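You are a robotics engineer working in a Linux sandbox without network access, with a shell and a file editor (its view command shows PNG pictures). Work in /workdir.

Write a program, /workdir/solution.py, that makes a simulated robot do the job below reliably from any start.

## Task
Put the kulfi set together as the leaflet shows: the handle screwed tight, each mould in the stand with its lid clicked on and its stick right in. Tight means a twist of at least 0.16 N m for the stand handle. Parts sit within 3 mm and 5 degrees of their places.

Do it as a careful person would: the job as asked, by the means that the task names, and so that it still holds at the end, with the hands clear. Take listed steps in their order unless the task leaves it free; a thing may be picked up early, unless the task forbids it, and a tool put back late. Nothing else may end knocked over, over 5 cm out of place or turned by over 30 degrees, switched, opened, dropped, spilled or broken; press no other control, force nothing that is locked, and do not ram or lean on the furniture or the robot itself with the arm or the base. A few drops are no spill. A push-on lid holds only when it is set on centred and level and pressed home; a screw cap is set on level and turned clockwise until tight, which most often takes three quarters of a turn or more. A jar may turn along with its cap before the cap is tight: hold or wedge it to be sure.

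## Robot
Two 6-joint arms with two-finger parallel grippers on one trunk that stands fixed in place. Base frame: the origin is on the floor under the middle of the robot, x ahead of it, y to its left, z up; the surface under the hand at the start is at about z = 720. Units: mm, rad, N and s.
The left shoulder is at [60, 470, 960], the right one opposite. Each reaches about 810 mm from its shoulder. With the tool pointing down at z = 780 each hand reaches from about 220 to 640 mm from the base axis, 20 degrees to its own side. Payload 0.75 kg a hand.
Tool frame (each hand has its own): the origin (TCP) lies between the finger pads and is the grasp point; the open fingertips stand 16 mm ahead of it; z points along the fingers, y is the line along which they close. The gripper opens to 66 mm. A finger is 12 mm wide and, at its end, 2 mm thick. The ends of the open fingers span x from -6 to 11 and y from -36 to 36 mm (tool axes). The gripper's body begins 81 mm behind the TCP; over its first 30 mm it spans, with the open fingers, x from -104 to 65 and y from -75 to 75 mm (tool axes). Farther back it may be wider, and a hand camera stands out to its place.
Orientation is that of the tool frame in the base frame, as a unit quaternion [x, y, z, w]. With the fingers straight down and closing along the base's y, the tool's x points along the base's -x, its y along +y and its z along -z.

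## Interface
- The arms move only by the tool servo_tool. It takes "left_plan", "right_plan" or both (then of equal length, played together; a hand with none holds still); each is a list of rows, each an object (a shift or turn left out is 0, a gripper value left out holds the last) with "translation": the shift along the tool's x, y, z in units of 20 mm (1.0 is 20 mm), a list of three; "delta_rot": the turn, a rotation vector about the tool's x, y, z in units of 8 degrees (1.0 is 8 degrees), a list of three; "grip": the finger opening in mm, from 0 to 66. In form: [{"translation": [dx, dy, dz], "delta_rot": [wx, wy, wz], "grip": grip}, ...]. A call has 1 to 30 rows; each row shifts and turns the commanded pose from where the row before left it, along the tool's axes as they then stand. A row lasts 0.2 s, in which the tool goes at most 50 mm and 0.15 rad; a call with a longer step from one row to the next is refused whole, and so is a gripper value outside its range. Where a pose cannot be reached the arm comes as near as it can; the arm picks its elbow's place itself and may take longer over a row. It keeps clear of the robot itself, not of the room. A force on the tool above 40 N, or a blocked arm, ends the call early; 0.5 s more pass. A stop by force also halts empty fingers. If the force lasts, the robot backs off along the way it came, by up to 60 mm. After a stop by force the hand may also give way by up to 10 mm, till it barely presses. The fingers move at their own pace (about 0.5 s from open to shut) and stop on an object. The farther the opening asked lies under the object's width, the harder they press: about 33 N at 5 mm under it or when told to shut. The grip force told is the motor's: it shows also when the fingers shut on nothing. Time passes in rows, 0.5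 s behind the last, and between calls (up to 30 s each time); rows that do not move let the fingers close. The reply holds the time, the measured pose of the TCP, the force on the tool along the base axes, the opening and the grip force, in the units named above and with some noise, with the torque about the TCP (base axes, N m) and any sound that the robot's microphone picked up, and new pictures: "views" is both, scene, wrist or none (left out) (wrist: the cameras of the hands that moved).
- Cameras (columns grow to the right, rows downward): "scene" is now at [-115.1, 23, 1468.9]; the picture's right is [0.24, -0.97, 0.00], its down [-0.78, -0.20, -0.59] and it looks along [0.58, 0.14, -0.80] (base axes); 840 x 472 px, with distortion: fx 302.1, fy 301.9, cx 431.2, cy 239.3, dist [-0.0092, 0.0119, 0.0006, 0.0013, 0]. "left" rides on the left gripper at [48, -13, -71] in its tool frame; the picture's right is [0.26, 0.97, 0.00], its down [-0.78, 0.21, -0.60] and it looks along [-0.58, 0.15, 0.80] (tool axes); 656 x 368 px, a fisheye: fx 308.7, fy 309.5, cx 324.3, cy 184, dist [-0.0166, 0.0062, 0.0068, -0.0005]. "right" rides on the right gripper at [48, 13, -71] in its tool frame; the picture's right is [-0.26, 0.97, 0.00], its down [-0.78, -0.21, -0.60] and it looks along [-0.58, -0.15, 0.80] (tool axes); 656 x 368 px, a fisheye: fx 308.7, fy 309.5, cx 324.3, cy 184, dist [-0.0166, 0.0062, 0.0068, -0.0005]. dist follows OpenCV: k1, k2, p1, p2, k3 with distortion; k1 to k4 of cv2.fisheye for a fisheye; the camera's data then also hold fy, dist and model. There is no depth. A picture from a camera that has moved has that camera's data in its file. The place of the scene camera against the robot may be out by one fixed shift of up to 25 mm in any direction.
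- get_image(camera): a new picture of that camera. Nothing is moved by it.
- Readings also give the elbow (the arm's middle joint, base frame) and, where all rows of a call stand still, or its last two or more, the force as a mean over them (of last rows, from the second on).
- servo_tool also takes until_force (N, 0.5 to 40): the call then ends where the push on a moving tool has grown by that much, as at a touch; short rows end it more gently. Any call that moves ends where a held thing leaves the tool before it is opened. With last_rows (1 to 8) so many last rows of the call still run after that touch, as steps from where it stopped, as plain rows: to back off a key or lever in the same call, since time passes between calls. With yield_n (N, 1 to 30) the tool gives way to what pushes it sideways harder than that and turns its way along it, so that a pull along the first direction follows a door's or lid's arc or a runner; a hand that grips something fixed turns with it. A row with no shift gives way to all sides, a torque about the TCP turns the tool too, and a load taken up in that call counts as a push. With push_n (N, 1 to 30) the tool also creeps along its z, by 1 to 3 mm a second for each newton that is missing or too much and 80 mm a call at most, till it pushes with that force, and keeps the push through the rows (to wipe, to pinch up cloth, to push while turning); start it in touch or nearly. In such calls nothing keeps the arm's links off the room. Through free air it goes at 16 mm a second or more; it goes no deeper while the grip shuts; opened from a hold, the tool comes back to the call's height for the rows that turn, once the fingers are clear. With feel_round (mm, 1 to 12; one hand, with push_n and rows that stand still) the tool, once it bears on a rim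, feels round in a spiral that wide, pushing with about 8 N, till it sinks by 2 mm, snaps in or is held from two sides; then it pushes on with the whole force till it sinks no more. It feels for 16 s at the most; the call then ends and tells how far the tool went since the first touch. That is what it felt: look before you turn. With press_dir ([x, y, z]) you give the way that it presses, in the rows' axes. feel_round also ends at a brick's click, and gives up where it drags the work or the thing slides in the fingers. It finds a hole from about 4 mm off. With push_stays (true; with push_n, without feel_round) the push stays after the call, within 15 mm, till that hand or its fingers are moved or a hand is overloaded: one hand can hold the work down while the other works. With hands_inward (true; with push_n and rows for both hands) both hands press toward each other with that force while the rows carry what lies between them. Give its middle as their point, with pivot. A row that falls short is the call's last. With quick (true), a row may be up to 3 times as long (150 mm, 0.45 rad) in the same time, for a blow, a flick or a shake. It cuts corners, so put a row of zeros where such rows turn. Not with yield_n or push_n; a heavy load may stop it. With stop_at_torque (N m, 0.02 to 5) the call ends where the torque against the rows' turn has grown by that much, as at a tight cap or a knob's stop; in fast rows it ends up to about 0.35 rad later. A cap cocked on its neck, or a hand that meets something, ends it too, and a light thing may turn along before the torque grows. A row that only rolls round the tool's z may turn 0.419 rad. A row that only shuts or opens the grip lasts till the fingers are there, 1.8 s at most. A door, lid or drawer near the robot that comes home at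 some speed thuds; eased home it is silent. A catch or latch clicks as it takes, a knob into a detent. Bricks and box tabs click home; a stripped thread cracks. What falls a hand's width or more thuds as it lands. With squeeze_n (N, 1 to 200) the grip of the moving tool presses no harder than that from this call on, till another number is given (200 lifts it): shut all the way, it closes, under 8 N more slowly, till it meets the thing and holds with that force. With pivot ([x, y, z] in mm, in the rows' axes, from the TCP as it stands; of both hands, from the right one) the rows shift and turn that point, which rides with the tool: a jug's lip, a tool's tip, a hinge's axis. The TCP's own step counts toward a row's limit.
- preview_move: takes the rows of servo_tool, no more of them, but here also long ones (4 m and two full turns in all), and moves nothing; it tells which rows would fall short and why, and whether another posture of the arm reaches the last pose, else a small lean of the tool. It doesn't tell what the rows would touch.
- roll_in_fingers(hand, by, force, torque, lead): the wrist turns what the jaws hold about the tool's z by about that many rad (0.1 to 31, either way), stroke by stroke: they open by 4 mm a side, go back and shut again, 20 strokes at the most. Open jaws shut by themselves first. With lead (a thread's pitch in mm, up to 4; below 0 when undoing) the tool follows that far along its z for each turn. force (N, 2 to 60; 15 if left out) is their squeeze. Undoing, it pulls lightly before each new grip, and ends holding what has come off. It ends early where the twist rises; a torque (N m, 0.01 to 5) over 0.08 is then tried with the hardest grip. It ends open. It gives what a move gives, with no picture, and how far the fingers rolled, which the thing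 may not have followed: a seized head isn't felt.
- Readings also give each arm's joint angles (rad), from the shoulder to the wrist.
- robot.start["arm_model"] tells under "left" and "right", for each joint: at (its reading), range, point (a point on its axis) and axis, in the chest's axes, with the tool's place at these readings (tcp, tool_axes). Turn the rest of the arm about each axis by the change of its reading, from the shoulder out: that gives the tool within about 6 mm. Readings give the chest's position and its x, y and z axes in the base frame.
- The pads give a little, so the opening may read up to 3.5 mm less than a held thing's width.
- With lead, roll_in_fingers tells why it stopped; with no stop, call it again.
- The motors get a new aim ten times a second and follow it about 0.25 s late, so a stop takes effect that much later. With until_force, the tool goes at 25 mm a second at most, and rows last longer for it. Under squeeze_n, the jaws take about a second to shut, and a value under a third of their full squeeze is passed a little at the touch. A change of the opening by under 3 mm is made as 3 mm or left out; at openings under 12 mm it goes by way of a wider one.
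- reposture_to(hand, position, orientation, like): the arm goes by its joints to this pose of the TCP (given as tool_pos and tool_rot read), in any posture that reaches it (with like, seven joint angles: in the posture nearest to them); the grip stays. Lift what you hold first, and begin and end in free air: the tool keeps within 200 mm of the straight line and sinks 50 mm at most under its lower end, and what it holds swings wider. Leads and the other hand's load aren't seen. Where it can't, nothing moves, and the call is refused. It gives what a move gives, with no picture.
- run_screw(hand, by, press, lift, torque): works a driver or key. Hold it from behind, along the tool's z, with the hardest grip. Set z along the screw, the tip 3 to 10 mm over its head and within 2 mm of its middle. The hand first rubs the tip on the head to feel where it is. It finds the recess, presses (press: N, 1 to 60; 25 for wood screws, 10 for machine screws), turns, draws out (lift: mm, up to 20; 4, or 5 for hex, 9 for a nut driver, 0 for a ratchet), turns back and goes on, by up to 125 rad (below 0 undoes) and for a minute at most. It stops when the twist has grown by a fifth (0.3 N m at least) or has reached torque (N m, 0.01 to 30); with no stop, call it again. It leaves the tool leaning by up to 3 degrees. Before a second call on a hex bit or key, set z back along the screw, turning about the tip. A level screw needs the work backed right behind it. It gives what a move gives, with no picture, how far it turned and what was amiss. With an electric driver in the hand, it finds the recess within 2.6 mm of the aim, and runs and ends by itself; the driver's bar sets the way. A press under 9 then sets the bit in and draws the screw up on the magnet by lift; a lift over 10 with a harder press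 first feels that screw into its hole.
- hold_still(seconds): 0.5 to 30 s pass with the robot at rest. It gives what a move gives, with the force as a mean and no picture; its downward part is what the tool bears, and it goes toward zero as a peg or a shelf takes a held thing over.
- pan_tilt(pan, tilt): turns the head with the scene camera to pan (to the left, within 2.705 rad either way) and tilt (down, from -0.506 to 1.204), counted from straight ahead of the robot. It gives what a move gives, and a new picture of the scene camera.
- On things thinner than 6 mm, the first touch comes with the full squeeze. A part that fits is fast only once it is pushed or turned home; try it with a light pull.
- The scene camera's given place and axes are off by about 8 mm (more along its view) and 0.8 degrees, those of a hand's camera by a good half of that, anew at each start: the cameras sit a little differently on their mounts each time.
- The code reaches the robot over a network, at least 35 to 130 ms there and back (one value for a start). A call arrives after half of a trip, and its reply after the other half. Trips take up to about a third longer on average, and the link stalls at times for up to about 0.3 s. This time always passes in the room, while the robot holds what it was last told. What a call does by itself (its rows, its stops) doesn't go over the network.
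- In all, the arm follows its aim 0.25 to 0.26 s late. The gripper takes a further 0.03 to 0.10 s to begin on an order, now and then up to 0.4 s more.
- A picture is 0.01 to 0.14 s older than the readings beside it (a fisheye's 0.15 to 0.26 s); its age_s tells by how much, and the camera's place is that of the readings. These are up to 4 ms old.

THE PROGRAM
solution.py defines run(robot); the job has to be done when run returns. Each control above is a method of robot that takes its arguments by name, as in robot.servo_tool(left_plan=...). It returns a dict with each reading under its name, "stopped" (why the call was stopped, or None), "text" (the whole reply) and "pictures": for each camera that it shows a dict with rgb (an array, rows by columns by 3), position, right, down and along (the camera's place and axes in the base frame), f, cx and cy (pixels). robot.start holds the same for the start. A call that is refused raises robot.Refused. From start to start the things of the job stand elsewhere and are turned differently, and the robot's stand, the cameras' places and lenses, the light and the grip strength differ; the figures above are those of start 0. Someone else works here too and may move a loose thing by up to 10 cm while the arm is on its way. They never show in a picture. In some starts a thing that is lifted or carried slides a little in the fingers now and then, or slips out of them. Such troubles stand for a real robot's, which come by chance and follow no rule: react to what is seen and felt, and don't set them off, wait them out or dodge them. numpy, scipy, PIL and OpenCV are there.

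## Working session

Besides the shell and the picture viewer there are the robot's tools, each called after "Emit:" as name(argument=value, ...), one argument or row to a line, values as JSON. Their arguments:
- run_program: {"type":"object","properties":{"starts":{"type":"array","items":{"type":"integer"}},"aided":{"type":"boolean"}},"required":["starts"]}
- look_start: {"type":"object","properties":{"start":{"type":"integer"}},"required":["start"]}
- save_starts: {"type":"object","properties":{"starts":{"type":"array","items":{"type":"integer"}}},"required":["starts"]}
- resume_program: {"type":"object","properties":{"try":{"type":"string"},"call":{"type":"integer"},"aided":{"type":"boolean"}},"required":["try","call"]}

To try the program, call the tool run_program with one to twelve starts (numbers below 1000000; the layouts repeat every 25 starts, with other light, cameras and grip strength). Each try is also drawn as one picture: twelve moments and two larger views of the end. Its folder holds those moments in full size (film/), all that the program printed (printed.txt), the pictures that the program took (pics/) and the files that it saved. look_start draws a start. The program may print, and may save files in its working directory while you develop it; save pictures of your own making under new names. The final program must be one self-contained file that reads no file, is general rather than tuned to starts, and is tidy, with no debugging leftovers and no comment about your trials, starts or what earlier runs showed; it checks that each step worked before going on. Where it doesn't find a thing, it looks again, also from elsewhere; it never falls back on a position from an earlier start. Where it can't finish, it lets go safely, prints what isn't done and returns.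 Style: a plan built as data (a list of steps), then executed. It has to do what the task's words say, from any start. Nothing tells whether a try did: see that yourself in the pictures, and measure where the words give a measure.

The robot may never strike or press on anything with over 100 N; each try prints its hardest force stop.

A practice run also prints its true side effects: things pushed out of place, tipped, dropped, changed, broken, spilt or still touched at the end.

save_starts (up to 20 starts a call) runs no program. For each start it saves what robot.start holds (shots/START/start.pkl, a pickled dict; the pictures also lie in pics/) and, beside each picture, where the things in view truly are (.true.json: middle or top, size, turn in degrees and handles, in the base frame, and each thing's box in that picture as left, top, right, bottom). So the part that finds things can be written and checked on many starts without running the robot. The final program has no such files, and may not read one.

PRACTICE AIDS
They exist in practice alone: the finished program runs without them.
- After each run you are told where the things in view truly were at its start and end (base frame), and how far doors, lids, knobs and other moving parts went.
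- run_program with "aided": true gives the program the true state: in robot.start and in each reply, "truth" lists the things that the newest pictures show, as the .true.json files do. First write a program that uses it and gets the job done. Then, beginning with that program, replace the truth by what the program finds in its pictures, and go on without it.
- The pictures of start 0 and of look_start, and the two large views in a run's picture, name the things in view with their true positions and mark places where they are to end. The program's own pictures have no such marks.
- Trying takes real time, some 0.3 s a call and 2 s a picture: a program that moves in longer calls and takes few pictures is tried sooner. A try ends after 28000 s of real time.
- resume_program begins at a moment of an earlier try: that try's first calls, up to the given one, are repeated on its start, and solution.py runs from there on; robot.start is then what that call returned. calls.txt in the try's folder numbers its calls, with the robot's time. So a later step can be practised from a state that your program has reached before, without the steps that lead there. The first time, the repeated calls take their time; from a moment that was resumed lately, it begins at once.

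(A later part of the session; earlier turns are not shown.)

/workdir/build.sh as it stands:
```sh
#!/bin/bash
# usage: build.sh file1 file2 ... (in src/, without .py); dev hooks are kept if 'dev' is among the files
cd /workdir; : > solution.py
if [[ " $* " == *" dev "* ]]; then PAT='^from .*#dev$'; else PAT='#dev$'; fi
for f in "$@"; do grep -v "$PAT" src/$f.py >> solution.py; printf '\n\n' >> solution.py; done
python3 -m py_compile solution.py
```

```bash
cd /workdir && wc -l src/*.py && cat mk.sh
```

```text
   197 src/arm.py
   130 src/arm_old.py
    71 src/cam.py
    61 src/dev.py
    38 src/exp0.py
    29 src/exp1.py
    12 src/exp10.py
    19 src/exp11.py
     9 src/exp12.py
    48 src/exp2.py
    96 src/exp3.py
    43 src/exp4.py
    32 src/exp5.py
    22 src/exp6.py
    25 src/exp7.py
    14 src/exp8.py
    13 src/exp9.py
   103 src/eyes.py
   236 src/fit.py
   421 src/job.py
   142 src/kin.py
   204 src/moves.py
    60 src/parts.py
   161 src/room.py
    78 src/shapes.py
   105 src/spot.py
   107 src/survey.py
   150 src/world.py
  2626 total
#!/bin/bash
# mk.sh [dev [expN]]
cd /workdir; ./build.sh kin cam fit shapes parts world spot arm room eyes moves survey job "$@"
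```

```bash
cd /workdir && cat src/job.py
```

```text
from survey import *  #dev
# ---------------------------------------------------------------- the job

Joint = namedtuple("Joint", "base entry depth")
Way = namedtuple("Way", "cost arm thing lean heading")

ON_STAND = (MOULD, LID, STICK)
EASY = 1.2
SCREW_REACH = 555.0
STAND_WEIGHT = 5.0
TIGHT, WELL_TIGHT = 0.17, 0.24


def lean_cost(lean):
    return 1.5 * (lean - 0.15) ** 2 + 2 * max(0.0, -lean)


class Job(Survey):
    def __init__(self, robot):
        super().__init__(robot)
        self.stacks = {number: [] for number in [None, *range(len(SEATS))]}

    def loose(self, kind):
        return [thing for thing in self.all_of(kind) if not any(thing in stack for stack in self.stacks.values())]

    def open_joints(self, kind):
        """The joints that a thing of that kind can go into next, by the number of their seat."""
        if kind is HANDLE:
            return {None: Joint(self.stand, STUD_TOP * UP, 9.5)}
        joints = {}
        for number, seat in enumerate(SEATS):
            stack = self.stacks[number]
            if len(stack) == ON_STAND.index(kind):
                joints[number] = (Joint(self.stand, seat + RING_TOP * UP, RING_TOP - SEAT_TOP) if kind is MOULD else
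                                  Joint(stack[-1], MOULD_HEIGHT * UP, LID_OVERLAP) if kind is LID else
                                  Joint(stack[-1], LID_HEIGHT * UP, STICK_SHOULDER))
        return joints

    def best_put(self, arm, kind, lean, without=()):
        """The least effort to fit a thing held with that lean, with its heading and seat."""
        best = (np.inf, 0.0, None)
        for number, joint in self.open_joints(kind).items():
            space = self.space(without=[*without] + [joint.base] * (joint.base is not self.stand))
            home = pose(apply(joint.base.at, joint.entry) - joint.depth * UP)
            cost, heading = self.best_heading(arm, space, kind, home, lean, joint.depth + 22)
            if cost < best[0]:
                best = (cost, heading, number)
        return best

    def ways_to_pick(self, things):
        return [Way(cost + lean_cost(lean), arm, thing, lean, heading)
                for thing in things for space in [self.space(without=[thing])] for arm in self.arms for lean in LEANS
                for cost, heading in [self.best_heading(arm, space, thing.kind, thing.at, lean, self.rise(thing))]
                if np.isfinite(cost)]

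    def rise(self, thing):
        if thing.rides_on(self.stand.frame):
            return {MOULD: 55.0, STICK: 85.0}.get(thing.kind, 25.0)
        return 52.0 if thing.kind is STICK else 25.0

    def choose(self, kind):
        """The easiest way to pick up a thing of that kind so that it can be fitted; the stand is moved if need be."""
        for moves_left in (2, 1, 0):
            picks = self.ways_to_pick(self.loose(kind))
            if not picks:
                raise Trouble("no hand can get at a %s" % kind.name)
            puts = {key: self.best_put(key[0], kind, key[1])[0] for key in {(way.arm, way.lean) for way in picks}}
            best = min(picks, key=lambda way: way.cost + puts[way.arm, way.lean])
            print("CHOOSE", kind.name, best.arm.hand, "lean %.0f pick %.1f put %.1f" % (np.degrees(best.lean), best.cost, puts[best.arm, best.lean]))  #dev
            easiest = min(picks, key=lambda way: way.cost)
            if best.cost + puts[best.arm, best.lean] < (easiest.cost + EASY if moves_left == 2 else np.inf):
                return best
            if moves_left:
                self.bring_stand(self.seat_cost(easiest.arm, kind))
        raise Trouble("no hand can bring a %s to its place" % kind.name)

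    # ------------------------------------------------------------ moving the stand

    def seat_cost(self, arm, kind):
        """How awkward the open seats are for an arm, as a function of the stand's pose."""
        seats = np.array([SEATS[n] if n is not None else 0 * UP for n in self.open_joints(kind)])

        def cost(T):
            outward, to_shoulder = (seats @ T[:3, :3].T)[:, :2], (SHOULDER[arm.hand] - apply(T, seats))[:, :2]
            distance = np.linalg.norm(to_shoulder, axis=1)
            facing = (outward * to_shoulder).sum(1) / (RING_SPACING * distance)
            each = np.maximum(np.abs(distance - 440) - 70, 0) / 40 + 4 * np.maximum(-0.3 - facing, 0)
            return each.min() + np.minimum(each, 4).mean()
        return cost

    def stand_places(self, cost):
        """Poses for the stand, the best first, each with how high to carry it there and what is in the way."""
        here, choices = self.stand.at, []
        others = [t for t in self.things if not t.rides_on(self.stand.frame) and t.at[2, 3] < TABLE_Z + 60]
        clouds = [apply(t.at, t.kind.cloud)[::3] for t in others]
        points, owner = np.vstack(clouds), np.repeat(np.arange(len(others)), [len(c) for c in clouds])
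        shifts = [0 * UP] + [r * spoke for r in (25, 50, 80, 110, 145, 180, 220, 260, 310) for spoke in spokes(24)]
        candidates = [np.r_[shift, 0, 0, turn] for shift in shifts for turn in np.radians(np.arange(-180, 181, 15))
                      if self.on_table(here[:3, 3] + shift, 95.0)]
        ranked = sorted(((cost(nudge(here, d)) + np.linalg.norm(d[:3]) / 250 + 0.15 * abs(d[5]), i)
                         for i, d in enumerate(candidates)))
        for base, i in ranked:
            if len(choices) > 40 and base > sorted(c[0] for c in choices)[40]:
                break
            poses = between(here, nudge(here, candidates[i]), 30.0, 0.3)
            gaps = np.array([np.abs(apply(inv(T), points)[:, :2]).max(1) - PLATE for T in poses])
            swept = {others[k] for k in owner[gaps.min(0) < 7]}
            blocking = {others[k] for k in owner[gaps[-1] < 14]} | {t for t in swept if t.kind is not LID}
            if all(t.kind in (MOULD, LID, HANDLE) for t in blocking):
                lift = 38.0 if swept - blocking else 10.0
                choices.append((base + 2.5 * len(blocking) + lift / 30, candidates[i], lift, blocking))
        return [choice[1:] for choice in sorted(choices, key=lambda choice: choice[0])]

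    def bring_stand(self, cost):
        """Carry the stand, by its stud or its handle, to where the cost is least."""
        stand = self.stand
        grip = self.handle if self.handle.rides_on(stand.frame) else stand
        for change, lift, blocking in self.stand_places(cost):
            if np.linalg.norm(change[:3]) < 30 and abs(change[5]) < 0.3:
                return
            if self.way_to_carry(grip, change, lift, blocking):
                break
        else:
            return
        path = [nudge(stand.at, change * share) for share in np.linspace(0, 1, 9)]
        print("STAND", stand.at[:2, 3], change[[0, 1, 5]], lift, [t.kind.name for t in blocking])  #dev
        for thing in blocking:
            self.set_aside(thing, path)
        way = self.way_to_carry(grip, change, lift, ())
        if not way:
            raise Trouble("no hand can get at the stand")
        self.carry_stand(way, change, lift)

    def way_to_carry(self, grip, change, lift, without):
        space, ways = self.space(without=[grip, *without]), []
        rest = self.space(without=[t for t in self.things if t.rides_on(self.stand.frame)] + [*without])
        for arm in self.arms:
            for lean in LEANS[1:-1] if not arm.held else ():
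                for heading in bearing(arm.hand, grip.at[:3, 3]) + TURNS:
                    first = grasp_pose(grip.kind, grip.at, heading, lean)
                    last = grasp_pose(grip.kind, shifted(grip.at, change[:3]), heading + change[5], lean)
                    if max(wrist_reach(arm.hand, first), wrist_reach(arm.hand, last)) < EASY_REACH:
                        cost = effort(arm.hand, first, 20) + effort(arm.hand, last, 20) + lean_cost(lean)
                        ways.append(Way(cost, arm, grip, lean, heading))
        for way in sorted(ways, key=lambda way: way.cost)[:25]:
            poses = [grasp_pose(grip.kind, shifted(grip.at, share * change[:3]), way.heading + share * change[5], way.lean)
                     for share in np.linspace(0, 1, 9)]
            width = grip.kind.grip_width + FINGER_ROOM
            moving = [shifted(T, lift * UP) for T in poses] + [poses[-1], backed(poses[-1], 60)]
            if (space.least(way.arm, [poses[0], backed(poses[0], 30), backed(poses[0], 70)], width) > 4
                    and rest.least(way.arm, moving, width) > 8
                    and np.abs(np.diff([solve(way.arm.hand, T) for T in poses], axis=0)).max() < 1):
                return way
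        return None

    def carry_stand(self, way, change, lift):
        arm, grip, stand = way.arm, way.thing, self.stand
        poses = [grasp_pose(grip.kind, shifted(grip.at, share * change[:3]), way.heading + share * change[5], way.lean)
                 for share in np.linspace(0, 1, 9)]
        self.pick(arm, grip, way.heading, way.lean, poses)
        start, hold, sag = stand.at, inv(stand.at) @ arm.at, arm.sag
        arm.sag = sag + arm.give(STAND_WEIGHT * UP)
        arm.settle(0 * UP, arm.at[:3, 3] + lift * UP, 4.0, 2.5, 3)
        self.state(arm, "lifted")  #dev
        arm.move(*[shifted(nudge(start, change * share), lift * UP) @ hold for share in np.linspace(0, 1, 5)], step=12.0)
        self.state(arm, "carried")  #dev
        arm.sag = sag
        arm.move(nudge(start, change) @ hold, step=3.0, free=False)
        arm.creep(0 * UP, (nudge(start, change) @ hold)[:3, 3] - UP, free=False)
        self.state(arm, "down")  #dev
        end = inv(self.world.table.at) @ arm.at @ inv(hold)
        yaw = np.arctan2(end[1, 0], end[0, 0])
        stand.frame.reset(self.world.table, pose(end[:3, 3] * (1, 1, 0), rot_z(yaw)), 3 * SLID)
        arm.grip(grip.kind.grip_width + FINGER_ROOM)
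        arm.move(backed(arm.at, 60), step=10.0, rest=2)
        self.confirm(stand, arm)

    def confirm(self, thing, *arms):
        """See a thing from where these hand cameras are, or else from elsewhere."""
        if not any([self.look(arm, thing)[0] for arm in arms]) and not self.inspect(thing):
            raise self.lose(thing, "is not where it was left")
        print("  ", self.true(thing))  #dev

    def set_aside(self, thing, path):
        """Move a thing to a free spot of the table, away from the stand's path."""
        ways = self.ways_to_pick([thing])
        if not ways:
            raise Trouble("no hand can get at the %s that is in the way" % thing.kind.name)
        way = min(ways, key=lambda way: way.cost)
        self.take(way)
        self.put_down(way.arm, path)

    def put_down(self, arm, path=()):
        thing, kind = arm.held, arm.held.kind
        lean = held_lean(thing)
        space = self.space(without=[thing])
        taken = np.vstack([space.balls[:-1, :2]] + [apply(T, STAND.cloud[::8])[:, :2] for T in path])
        spots = [SHOULDER[arm.hand] * (1, 1, 0) + TABLE_Z * UP + r * spoke for r in range(330, 560, 30) for spoke in spokes(72)]
        ranked = sorted((max(0.0, 80 - room) / 20 + np.linalg.norm(spot - thing.at[:3, 3]) / 200, i)
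                        for i, spot in enumerate(spots) if self.on_table(spot, 60.0)
                        for room in [np.linalg.norm(taken - spot[:2], axis=1).min()] if room > kind.radius + 20)
        for _, i in ranked[:30]:
            cost, heading = self.best_heading(arm, space, kind, pose(spots[i]), lean, 25.0)
            if cost < 3 * EASY:
                break
        else:
            raise Trouble("there is no room on the table for the %s" % kind.name)
        foot = spots[i] + (self.world.table.at[2, 3] - TABLE_Z) * UP
        self.go_to_work(arm, [upright_pose(thing.frame.T, foot + up * UP, hand_axes(heading, lean)) for up in (20, 0)])
        self.check_hold(arm)
        arm.move(upright_pose(thing.frame.T, foot + 7 * UP, hand_axes(heading, lean)), step=5.0)
        arm.creep(thing.frame.T[:3, 3], foot - 0.5 * UP, free=False)
        self.let_go(arm, self.world.table)
        thing.frame.reset(self.world.table, pose(thing.frame.T[:3, 3] * (1, 1, 0)), 2 * SLID)
        self.confirm(thing, arm)

    # ------------------------------------------------------------ fitting the parts

    def take(self, way):
        self.pick(way.arm, way.thing, way.heading, way.lean)
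        self.take_along(way.arm, way.thing)
        way.arm.move(shifted(way.arm.at, self.rise(way.thing) * UP), step=10.0, rest=2)
        self.check_hold(way.arm)

    def fit(self, kind):
        """Bring one more thing of that kind into its joint."""
        if not any(arm.held for arm in self.arms):
            self.take(self.choose(kind))
        arm = next(arm for arm in self.arms if arm.held)
        thing, watcher, lean = arm.held, self.other(arm), held_lean(arm.held)
        cost, heading, number = self.best_put(arm, kind, lean, [thing])
        if not np.isfinite(cost):
            raise Trouble("the %s cannot be fitted the way it is held" % kind.name)
        joint = self.open_joints(kind)[number]

        def foot(height):
            return apply(joint.base.at, joint.entry) + height * UP

        def held_at(height):
            return upright_pose(thing.frame.T, foot(height), hand_axes(heading, lean))

        self.go_to_work(arm, [held_at(22), held_at(-joint.depth)])
        self.check_hold(arm)
        self.watch(watcher, foot(3), [backed(held_at(-joint.depth), 60), held_at(-joint.depth), held_at(8)], [thing])
        self.see(watcher, thing)
        arm.move(held_at(11), step=5.0)
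        arm.creep(thing.frame.T[:3, 3], foot(5))
        self.check_hold(arm)
        self.see(watcher, thing)
        arm.settle(thing.frame.T[:3, 3], foot(2.5), 0.8, 1.5, 4)
        self.heard = ""
        self.lower(arm, foot, joint.depth - 3 * (kind is STICK))
        if kind is LID:
            self.click(arm, foot(0), hand_axes(heading, lean))
        self.let_go(arm, joint.base.frame)
        thing.frame.reset(joint.base.frame, pose(joint.entry - joint.depth * UP), 0.6 * LOOSE)
        for part in [self.stand] + self.stacks[number]:
            self.doubt(part, 0.4)
        self.confirm(thing, arm, watcher)
        off = thing.frame.T[:3, 3] - joint.entry + joint.depth * UP
        print("FITTED", kind.name, number, off, thing.frame.T[:2, 2], "t", self.robot.t)  #dev
        if np.linalg.norm(off) > 2.8 or thing.frame.T[2, 2] < np.cos(0.08):
            raise Trouble("the %s does not sit in its place" % kind.name)
        self.stacks[number].append(thing)

    def see(self, arm, thing):
        """Make sure of where a thing is against the stand."""
        stand_seen, seen = self.look(arm, self.stand, thing)
        if stand_seen is False:
            raise self.lose(self.stand, "is not where it was")
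        if not seen and thing.kind is not MOULD:
            self.used_views.append(arm.camera.at[:3, 3])
            raise Trouble("the %s is not to be seen at the stand" % thing.kind.name)

    def lower(self, arm, foot, depth):
        """Let the held thing down into its joint, giving up where it is held up."""
        thing = arm.held
        for height in [h for h in (-1.5, -6, -12, -22, -36, -52) if h > 2 - depth] + [-depth]:
            arm.creep(thing.frame.T[:3, 3], foot(height), free=False)
            print("    lower", height, thing.at[:3, 3] - foot(0), arm.force)  #dev
            if thing.at[2, 3] - foot(height)[2] > 4.5:
                arm.move(shifted(arm.at, (20 - height) * UP), step=8.0)
                raise Trouble("the %s does not go in" % thing.kind.name)

    def click(self, arm, middle, axes):
        """Press the held lid down, harder and harder, until it snaps."""
        lid, trim = arm.held, 0 * UP
        for force in (5, 9, 13, 17, 21, 25, 29, 33):
            off = (middle - lid.at[:3, 3]) * (1, 1, 0)
            trim = np.clip(trim + 0.5 * off, -3, 3)
            stopped = arm.press(upright_pose(lid.frame.T, lid.at[:3, 3] + off + trim, axes), LID.pad, force)
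            print("    press", force, lid.at[:3, 3] - middle, lid.at[:2, 2] * 57.3, arm.force)  #dev
            if stopped or "snap" in self.heard:
                break
        arm.press(upright_pose(lid.frame.T, np.r_[middle[:2], lid.at[2, 3]], axes), LID.pad, 0)
        if "snap" not in self.heard:
            print("NO SNAP")  #dev

    # ------------------------------------------------------------ the handle

    def screwing_arm(self, point):
        return min(self.arms, key=lambda arm: np.linalg.norm((point - SHOULDER[arm.hand])[:2]))

    def place_stand(self):
        """See to it that the stand is where the handle can be set on and turned from above."""
        ways = self.ways_to_pick([self.handle])
        if not ways:
            raise Trouble("no hand can get at the handle")
        setter = min(ways, key=lambda way: way.cost).arm

        def reach(arm, T):
            return np.linalg.norm((T[:3, 3] - SHOULDER[arm.hand])[:2])

        def shortfall(T):
            return max(0.0, reach(self.screwing_arm(T[:3, 3]), T) - SCREW_REACH, reach(setter, T) - 690)

        if shortfall(self.stand.at) > 10:
            later = self.seat_cost(setter, MOULD)
            self.bring_stand(lambda T: 5 * shortfall(T) + later(T))

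    def screw(self):
        stand, handle = self.stand, self.handle
        arm = self.screwing_arm(stand.at[:3, 3])
        watcher = self.other(arm)

        def on_knob(roll):
            return grasp_pose(HANDLE, pose(apply(handle.at, 117 * UP) - 117 * UP),
                              bearing(arm.hand, stand.at[:3, 3]) - roll, 0.0)

        sweep = [on_knob(roll) for roll in np.linspace(-2.8, 2.8, 7)]
        self.go_to_work(arm, [backed(on_knob(-2.75), 45)] + sweep, HANDLE.grip_width + FINGER_ROOM)
        self.watch(watcher, apply(stand.at, 80 * UP), sweep, [handle, stand])
        running, stopped, twist = [0.15], None, 0.0
        for _ in range(14):
            self.see(watcher, handle)
            print("  foot", handle.frame.T[:3, 3], "twist %.2f" % twist, self.true(handle), self.true(stand))  #dev
            if twist > TIGHT and handle.frame.T[2, 3] < HUB_TOP + 1.5:
                return arm.move(backed(on_knob(-2.75), 50), step=10.0, rest=2)
            arm.move(on_knob(-2.75), step=10.0)
            arm.settle(HANDLE.pad, apply(handle.at, HANDLE.grip_height * UP), 0.9, 2.5, 3)
            arm.grip(0)
            if stopped:
                stopped, twist = None, self.tighten(arm, on_knob(-2.75), np.median(running))
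            else:
                arm.press(on_knob(-2.75), HANDLE.pad, 8)
                stopped = arm.roll(5.5, 0.3, rest=3, stop_at_torque=0.12)
                running += [] if stopped else [arm.twist]
            self.state(arm, "rolled %s" % bool(stopped))  #dev
            arm.press(arm.at, HANDLE.pad, 0)
            arm.grip(HANDLE.grip_width + FINGER_ROOM)
            arm.roll(-2.75 - arm.joints[5])
            stand.frame.loosen(SLID * (2, 2, 1, 1, 1, 5))
            handle.frame.reset(stand.frame, pose(handle.frame.T[2, 3] * UP), (0.2, 0.2, 1.0, 0.005, 0.005, 1e-4))
        raise Trouble("the handle does not get tight")

    def tighten(self, arm, T, running):
        """Turn on in small steps while pressing the stand down; returns the twist beyond that of free running."""
        arm.press(T, HANDLE.pad, 14)
        twists = []
        while len(twists) < 3 or (len(twists) < 18 and 0.04 < np.median(twists[-3:]) < WELL_TIGHT):
            arm.roll(0.04, rest=3)
            twists.append(arm.twist - running)
        print("TWIST running %.2f" % running, np.array(twists))  #dev
        return max(np.median(twists[i:i + 3]) for i in range(len(twists) - 2))

    # ------------------------------------------------------------ after trouble

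    def recover(self):
        """Free the hands that hold nothing, and find again what has got lost."""
        for arm in self.arms:
            if arm.held and arm.width < EMPTY:
                print(self.lose(arm.held, "has slipped out of the fingers"))
            if not arm.held and arm.width < EMPTY:
                arm.grip(30)
        self.survey()

    def wake(self):
        for arm in self.arms:
            arm.stay()


# ---------------------------------------------------------------- the plan

Step = namedtuple("Step", "goal action arguments")
ATTEMPTS = 6

PLAN = ([Step("get the arms ready", Job.wake, ()),
         Step("find the parts", Job.survey, ()),
         Step("have the stand within reach", Job.place_stand, ()),
         Step("set the handle on the stand", Job.fit, (HANDLE,)),
         Step("screw the handle tight", Job.screw, ())]
        + [Step(goal % number, Job.fit, (kind,))
           for kind, goal in ((MOULD, "put mould %d in the stand"), (LID, "click lid %d on"), (STICK, "put stick %d in"))
           for number in range(1, kind.count + 1)]
        + [Step("take the hands clear", Job.park_both, ())])


def carry_out(job, step):
    """Do one step, starting it again after trouble; tells whether it got done."""
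    job.used_views.clear()
    for attempt in range(ATTEMPTS):
        try:
            if attempt:
                job.recover()
            step.action(job, *step.arguments)
            return True
        except (Trouble, job.robot.Refused) as trouble:
            print("TROUBLE", job.robot.n, "t", job.robot.t, end=" ")  #dev
            print("%s: %s" % (step.goal, trouble))
    return False


def run(robot):
    robot = Counted(robot)  #dev
    job = Job(robot)
    for done, step in enumerate(PLAN):
        checkpoint(job, "s%02d" % done)  #dev
        if not carry_out(job, step):
            print("Not done:", "; ".join(step.goal for step in PLAN[done:]))
            return
    print("The kulfi set is put together.")
```

```bash
cd /workdir && cat src/arm.py src/room.py
```

```text
from spot import *  #dev
# ---------------------------------------------------------------- moving a soft arm exactly

# The lead, in rad, that a joint's aim needs against friction, and for each N m of weight that the joint bears.
FRICTION = np.array([5.3, 3.8, 3.4, 1.8, 2.0, 5.2]) / 1000
FRICTION_PER_LOAD = np.array([0.0, 1.1, 1.4, 0.0, 0.0, 0.0]) / 1000
SAG_PER_LOAD = np.array([0.0, -2.8, -1.8, -22.0, -18.0, 0.0]) / 1000
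STIFFNESS = np.array([75.0, 195.0, 205.0, 35.0, 75.0, 10.0]) * 1000
STILL = np.array([0.5, 0.6, 0.7, 0.8, 0.8, 2.0]) / 1000
ROW_UNITS, ROW_GRAIN = np.repeat([20.0, np.radians(8)], 3), 0.005
OPEN = 66.0


class Trouble(Exception):
    """A step did not go as it should."""


class NoWay(Trouble):
    """An arm cannot get to a pose; nothing has moved."""


def read_joints(reply, hand):
    """Joint angles, refined with the finer readings of the tool's and the elbow's places."""
    read = np.delete(reply[hand + "_joint angles"], 2) * MIRROR[hand]
    tool = pose(reply[hand + "_tool_pos"], Rotation.from_quat(reply[hand + "_tool_rot"]).as_matrix())
    T, points, axes = chain(hand, read)
    weight = np.repeat([10.0, 1250.0], 3)
    elbow = np.zeros((3, 6))
    elbow[:, :2] = np.cross(axes[:2], points[2] - points[0]).T
    A = np.vstack([jacobian(hand, read) * weight[:, None], 10 * elbow, 2500 * np.eye(6)])
    b = np.r_[difference(tool, T) * weight, 10 * (reply[hand + "_elbow"] - points[2]), np.zeros(6)]
    return read + np.linalg.lstsq(A, b, rcond=None)[0]


def between(A, B, step=25.0, turn=0.1):
    """Evenly spaced poses from just after A to B."""
    d = difference(B, A)
    n = int(max(1, np.ceil(np.linalg.norm(d[:3]) / step), np.ceil(np.linalg.norm(d[3:]) / turn)))
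    return [nudge(A, d * (i + 1) / n) for i in range(n)]


class Arm:
    """One arm. Each joint sticks until its aim leads it by more than its friction, so the aim gets that lead."""

    def __init__(self, robot, world, hand, on_reply):
        self.robot, self.hand, self.on_reply = robot, hand, on_reply
        self.tool = Tool(world, hand, read_joints(robot.start, hand))
        self.aim = forward(hand, self.tool.q)
        self.trim = np.zeros(6)
        mount = inv(self.aim) @ Picture(robot.start["pictures"][hand]).given
        self.camera = Frame(world, self.tool, mount, np.repeat([3.8, 0.006], 3))
        self.held, self.shut = None, False
        self.read(robot.start)

    @property
    def at(self):
        return self.tool.at

    @property
    def joints(self):
        return self.tool.true_joints(self.tool.q)

    @property
    def twist(self):
        """The torque with which the last joint turns the tool clockwise."""
        return -self.moment @ forward(self.hand, self.tool.q)[:3, 2]

    def read(self, reply):
        self.tool.moved_to(read_joints(reply, self.hand))
        self.width = reply[self.hand + "_gripper_width"]
        self.force, self.moment = np.array(reply[self.hand + "_force"]), np.array(reply[self.hand + "_moment"])

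    def send(self, aims, rest=1, grip=None, turn=0.14, **options):
        """Play tool aims as rows; returns why the arm was stopped, or None."""
        rows = []
        dev = dict(hand=self.hand, q0=self.tool.q, a0=solve(self.hand, self.aim), aims=[solve(self.hand, T) for T in aims[-3:]])  #dev
        for target in aims:
            for T in between(self.aim, target, 45.0, turn):
                row = np.round(difference(inv(self.aim) @ T, np.eye(4)) / ROW_UNITS / ROW_GRAIN) * ROW_GRAIN
                rows.append({"translation": row[:3].tolist(), "delta_rot": row[3:].tolist()})
                T = self.aim @ nudge(np.eye(4), row * ROW_UNITS)
                self.aim = pose(T[:3, 3], rot(rotvec(T[:3, :3])))
        rows += [{"translation": [0.0, 0.0, 0.0]} for _ in range(rest)]
        if grip is not None:
            rows[0]["grip"] = float(np.clip(grip, 0, OPEN))
        for first in range(0, len(rows), 30):
            reply = self.robot.servo_tool(**{self.hand + "_plan": rows[first:first + 30]}, **options)
            self.on_reply(reply)
            if reply["stopped"]:
                self.stay()
                return reply["stopped"]
        dev_move(self, dev, rest)  #dev
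        return None

    def stay(self):
        """Make the pose that is read the arm's aim, so that the aim is known again."""
        self.aim = forward(self.hand, self.tool.q)
        with suppress(self.robot.Refused):
            self.on_reply(self.robot.reposture_to(
                hand=self.hand, position=self.aim[:3, 3].tolist(),
                orientation=Rotation.from_matrix(self.aim[:3, :3]).as_quat().tolist(),
                like=np.insert(self.tool.q * MIRROR[self.hand], 2, 0.0).tolist()))

    def sag(self, q):
        return self.trim + SAG_PER_LOAD * gravity_torques(self.hand, q)

    def friction(self, q):
        return FRICTION + FRICTION_PER_LOAD * np.abs(gravity_torques(self.hand, q))

    def lag(self):
        """How far the aim leads each joint, counted from the middle of the friction's band."""
        return solve(self.hand, self.aim) - self.tool.q - self.sag(self.tool.q)

    def learn_sag(self, way):
        """Correct the middle of the friction's band after a free move that ended with the joints going that way."""
        lag, friction = self.lag(), self.friction(self.tool.q)
        pushed = np.where(way != 0, way, np.sign(lag) * (np.abs(lag) > friction))
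        error = np.clip(np.abs(pushed) * (lag - pushed * friction), -0.02, 0.02)
        self.trim = np.clip(self.trim + 0.6 * error, -0.05, 0.05)

    def track(self, joints, free=True):
        """Follow true joint angles, one set a row."""
        last, way, aims = self.tool.q, np.zeros(6), []
        for q in map(self.tool.motor_joints, joints):
            moving = np.abs(q - last) > STILL
            turning = moving & (np.sign(q - last) != way)
            way = np.where(moving, np.sign(q - last), way)
            lead = self.sag(q) + way * self.friction(q)
            if turning[:3].any() and (not aims or np.abs(q - last).max() < 0.03):
                aims.append(forward(self.hand, last + lead))
            last = np.where(moving, q, last)
            aims.append(forward(self.hand, last + lead))
        stopped = self.send(aims, rest=2)
        if stopped:
            raise Trouble(stopped)
        if free and np.linalg.norm(forward(self.hand, joints[-1])[:3, 3] - self.at[:3, 3]) > 40:
            print("  short", forward(self.hand, joints[-1])[:3, 3], self.at[:3, 3], self.lag())  #dev
            self.stay()
            raise Trouble("the %s arm fell short" % self.hand)
        if free:
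            self.learn_sag(way * moving)

    def move(self, *targets, step=10.0, free=True):
        """In straight lines through true tool poses."""
        poses = [T for A, B in zip((self.at,) + targets, targets) for T in between(A, B, step)]
        joints = [inverse(self.hand, T) for T in poses]
        if any(q is None for q in joints):
            raise NoWay("a place is out of the %s arm's reach" % self.hand)
        self.track(joints, free)

    def creep(self, point, goal, free=True):
        """Shift the aim, without turning it, so that a point of the tool comes to goal."""
        before, lag, here = self.tool.q, self.lag(), apply(self.at, point)
        to_joints = np.linalg.inv(jacobian(self.hand, before))[:, :3]
        to_point = (carried(here - self.at[:3, 3]) @ jacobian(self.hand, self.tool.true_joints(before)))[:3]
        friction = np.maximum(self.friction(before), np.abs(lag))
        shift = wanted = goal - here
        for pitch in (2.0, 0.5, 0.15):
            shifts = shift + pitch * (np.indices((17, 17, 17)).reshape(3, -1).T - 8)
            lead = lag + shifts @ to_joints.T
            miss = (lead - np.clip(lead, -friction, friction)) @ to_point.T - wanted
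            cost = (miss ** 2) @ (1, 1, 0.3) + 0.003 * ((shifts - wanted) ** 2).sum(1)
            shift = shifts[np.argmin(cost)]
        stopped = self.send(between(self.aim, shifted(self.aim, shift), 5.0), rest=2)
        if stopped:
            raise Trouble(stopped)
        if free:
            moved = self.tool.q - before
            self.learn_sag(np.sign(moved) * (np.abs(moved) > 2 * STILL))

    def settle(self, point, goal, across=0.6, up=1.2, tries=5):
        for _ in range(tries):
            miss = goal - apply(self.at, point)
            print("    miss", miss.round(1))  #dev
            if np.hypot(miss[0], miss[1]) < across and abs(miss[2]) < up:
                break
            self.creep(point, goal)

    def give(self, force, point=0 * UP):
        """The lead that the joints need to bring a force to bear at a point of the tool."""
        return jacobian(self.hand, self.joints).T @ np.r_[force, np.cross(self.at[:3, :3] @ point, force)] / STIFFNESS

    def press(self, T, point, force):
        """Aim so that a point of the tool, held up at the tool pose T, pushes straight down with that force."""
        q = self.tool.motor_joints(solve(self.hand, T))
        aim = forward(self.hand, q + self.sag(q) + self.give(-force * UP, point))
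        return self.send(between(self.aim, aim, 4.0))

    def roll(self, angle, turn=0.4, **options):
        """Turn the last joint alone."""
        count = int(np.ceil(abs(angle) / turn))
        aims = [self.aim @ pose(R=rot_z(angle * (i + 1) / count)) for i in range(count)]
        return self.send(aims, turn=turn + 0.01, **options)

    def grip(self, width):
        self.shut = width == 0
        self.send([], grip=width)
from arm import *  #dev
from scipy.sparse.csgraph import dijkstra  #dev
# ---------------------------------------------------------------- things, and free ways between them

PAD_MIDDLE, PAD_END = np.array([0.5, 0.0, 4.0]), np.array([1.5, 0.0, 13.0])


class Kind:
    """What all things of one sort have in common.

    They are held with the pad point (tool axes) at grip_height, where they are grip_width wide;
    support is the share of their edges that a picture has to show.
    """

    def __init__(self, name, count, shape, looks, grip_height=0.0, grip_width=0.0, pad=PAD_MIDDLE, support=None):
        self.name, self.count, self.shape, self.looks, self.support = name, count, shape, looks, support
        self.grip_height, self.grip_width, self.pad = grip_height, grip_width, pad
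        rings = [np.array([x, y, z]) + r * spokes(int(4 + 0.7 * r)) for x, y, r0, z0, r1, z1, _ in shape.cones
                 for r, z in np.linspace((r0, z0), (r1, z1), int(2 + (z1 - z0) / 12))]
        points = np.vstack([shape.edges[:, :3]] + rings)
        self.cloud = points[np.unique(np.round(points / 5), axis=0, return_index=True)[1]]
        self.radius, self.height = np.hypot(points[:, 0], points[:, 1]).max(), points[:, 2].max()


STAND = Kind("stand", 1, stand_shape(), STAND_LOOKS, 62.0, 6.0, PAD_END, 0.4)
HANDLE = Kind("handle", 1, handle_shape(), HANDLE_LOOKS, 117.0, 27.4, PAD_MIDDLE, 0.32)
MOULD = Kind("mould", 4, mould_shape(), MOULD_LOOKS, 82.0, 42.0, PAD_MIDDLE, 0.29)
LID = Kind("lid", 4, lid_shape(), LID_LOOKS, 20.5, 16.8, PAD_END, 0.35)
STICK = Kind("stick", 4, stick_shape(), STICK_LOOKS, 100.0, 12.8, PAD_MIDDLE, 0.38)
BLOCK = Kind("stick block", 1, block_shape(), BLOCK_LOOKS, 30.0)
LEAFLET = Kind("leaflet", 1, leaflet_shape(), LEAFLET_LOOKS)
KINDS = (STAND, HANDLE, MOULD, LID, STICK, BLOCK, LEAFLET)


class Thing:
    """A thing that has yet to be found, or is at the place of its frame."""

    def __init__(self, world, kind):
        self.kind, self.frame = kind, Frame(world, world.table, np.eye(4), FIXED)
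        self.found, self.seen = False, False

    @property
    def at(self):
        return self.frame.at

    def rides_on(self, frame):
        above = self.frame
        while above is not None and above is not frame:
            above = getattr(above, "parent", None)
        return above is frame


FINGER = finger_solids(0.0).hulls[:2]
BODY = gripper_body()
BODY_CORNERS = np.vstack([box(*spans) for spans in GRIPPER_BOXES])
BODY_EDGES = np.vstack([box(*[np.linspace(*span, 9) if i == k else span for i, span in enumerate(spans)])
                        for spans in GRIPPER_BOXES for k in range(3)])
PLATFORM_FRONT, PLATFORM_TOP = 180.0, 838.0
PLATFORM = Shape()
PLATFORM.hull(box((-400, PLATFORM_FRONT), (-700, 700), (0, PLATFORM_TOP)))


def platform_gap(points):
    """The distance to the platform that the arms stand on."""
    return np.maximum(points[:, 0] - PLATFORM_FRONT, points[:, 2] - PLATFORM_TOP).min()


def arm_cloud(hand, q, width):
    """Balls (centre and radius) that cover an arm with room to spare."""
    T, joints, _ = chain(hand, q)
    fingers = [(0, side * (width / 2 + out), z) for side in (1, -1) for out, z in ((0, 10), (8, -15), (16, -45))]
    hand_points = apply(T, np.vstack([BODY_CORNERS, fingers]))
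    links = np.vstack([np.linspace(joints[2], joints[3], 8), np.linspace(joints[3], apply(T, (0, 0, -110)), 3)])
    return np.vstack([np.insert(hand_points, 3, 35.0, axis=1), np.insert(links, 3, 75.0, axis=1)])


class Space:
    """What an arm has to keep clear of: a floor, some things and further balls."""

    def __init__(self, things, balls=(), floor=TABLE_Z):
        self.floor = floor
        self.balls = np.vstack([np.insert(apply(t.at, t.kind.cloud), 3, 0.0, axis=1) for t in things]
                               + list(balls) + [np.zeros((1, 4))])

    def clearance(self, arm, q, width, load=None):
        """The least distance to the arm, its fingers at that opening and a load (kind, pose in the tool)."""
        T, joints, _ = chain(arm.hand, q)
        body, tips = apply(T, BODY_EDGES), box([2], (-width / 2, width / 2), [17])
        off, forearm = self.balls[:, :3] - joints[2], unit(joints[3] - joints[2])
        off -= np.outer(np.clip(off @ forearm, 0, FOREARM), forearm)
        gaps = [(np.linalg.norm(off, axis=1) - self.balls[:, 3]).min() - 40,
                body[:, 2].min() - self.floor, apply(T, tips)[:, 2].min() - self.floor + 6,
                platform_gap(apply(T, tips)) - 10]
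        if platform_gap(body) < 50:
            gaps += [platform_gap(body) + 8, platform_gap(apply(forward(arm.hand, arm.tool.motor_joints(q)), BODY_EDGES))]
        points = (self.balls[:, :3] - T[:3, 3]) @ T[:3, :3]
        near = np.linalg.norm(points - (0, 0, -60), axis=1) - self.balls[:, 3] < 220
        if near.any():
            points, radii = points[near], self.balls[near, 3]
            folded = np.column_stack([points[:, 0], np.abs(points[:, 1]) - width / 2, points[:, 2]])
            for hulls, at in ((BODY.hulls, points), (FINGER, folded)):
                gaps += [((at @ planes[:, :3].T + planes[:, 3]).max(1) - radii).min() for planes in hulls]
            if load:
                x, y, z = apply(inv(load[1]), points).T
                gaps.append((np.max([np.hypot(x, y) - load[0].radius, -z, z - load[0].height], axis=0) - radii).min())
        if load:
            carried_points = apply(T @ load[1], load[0].cloud)
            gaps += [carried_points[:, 2].min() - self.floor, platform_gap(carried_points)]
        return min(gaps)

    def least(self, arm, poses, width, load=None, enough=0.0):
        """The least clearance over tool poses; -inf if one is out of reach."""
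        joints = [inverse(arm.hand, T, EASY_REACH) for T in poses]
        gap = np.inf if all(q is not None for q in joints) else -np.inf
        for q in joints:
            if gap > enough:
                gap = min(gap, self.clearance(arm, q, width, load))
        return gap


JOINT_TRAVEL = np.array([550.0, 550.0, 400.0, 200.0, 250.0, 200.0])


def joint_steps(a, b, length):
    return np.linspace(a, b, 2 + int(np.linalg.norm((b - a) * JOINT_TRAVEL) / length))[1:]


def route(space, arm, start, goal, width, load, distance=18.0):
    """Corners of a short way in joint space that keeps its distance from everything, but for its ends."""
    def clearance(q):
        return space.clearance(arm, q, width, load)

    def clear(q):
        slack = [gap - 1 + distance / 120 * max(0.0, np.linalg.norm((q - end) * JOINT_TRAVEL) - 25) for end, gap in ends]
        return clearance(q) >= min(distance, *slack)

    ends = [(q, clearance(q)) for q in (start, goal)]
    detours = [shifted(forward(arm.hand, q), up * UP + rot_z(q[0]) @ (-back, aside, 0)) for q in (start, goal)
               for up in (0, 45, 100, 170) for back in (0, 50, 130, 220) for aside in (0, -90, 90)]
    nodes = [start, goal] + [q for q in (inverse(arm.hand, T, EASY_REACH) for T in detours) if q is not None]
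    spots = np.array(nodes) * JOINT_TRAVEL
    cost, checked = np.linalg.norm(spots[:, None] - spots, axis=2) + 30, set()
    for i in range(2, len(nodes)):
        if not clear(nodes[i]):
            cost[i] = cost[:, i] = 0
    while True:
        lengths, before = dijkstra(cost, indices=1, return_predecessors=True)
        if not np.isfinite(lengths[0]):
            if distance > 8:
                return route(space, arm, start, goal, width, load, 8.0)
            raise NoWay("the %s arm finds no free way" % arm.hand)
        way = [0]
        while way[-1] != 1:
            way.append(before[way[-1]])
        for i, j in zip(way, way[1:]):
            if (i, j) not in checked and not all(map(clear, joint_steps(nodes[i], nodes[j], 12.0))):
                cost[i, j] = cost[j, i] = 0
                break
            checked.add((i, j))
        else:
            return [nodes[i] for i in way]
```

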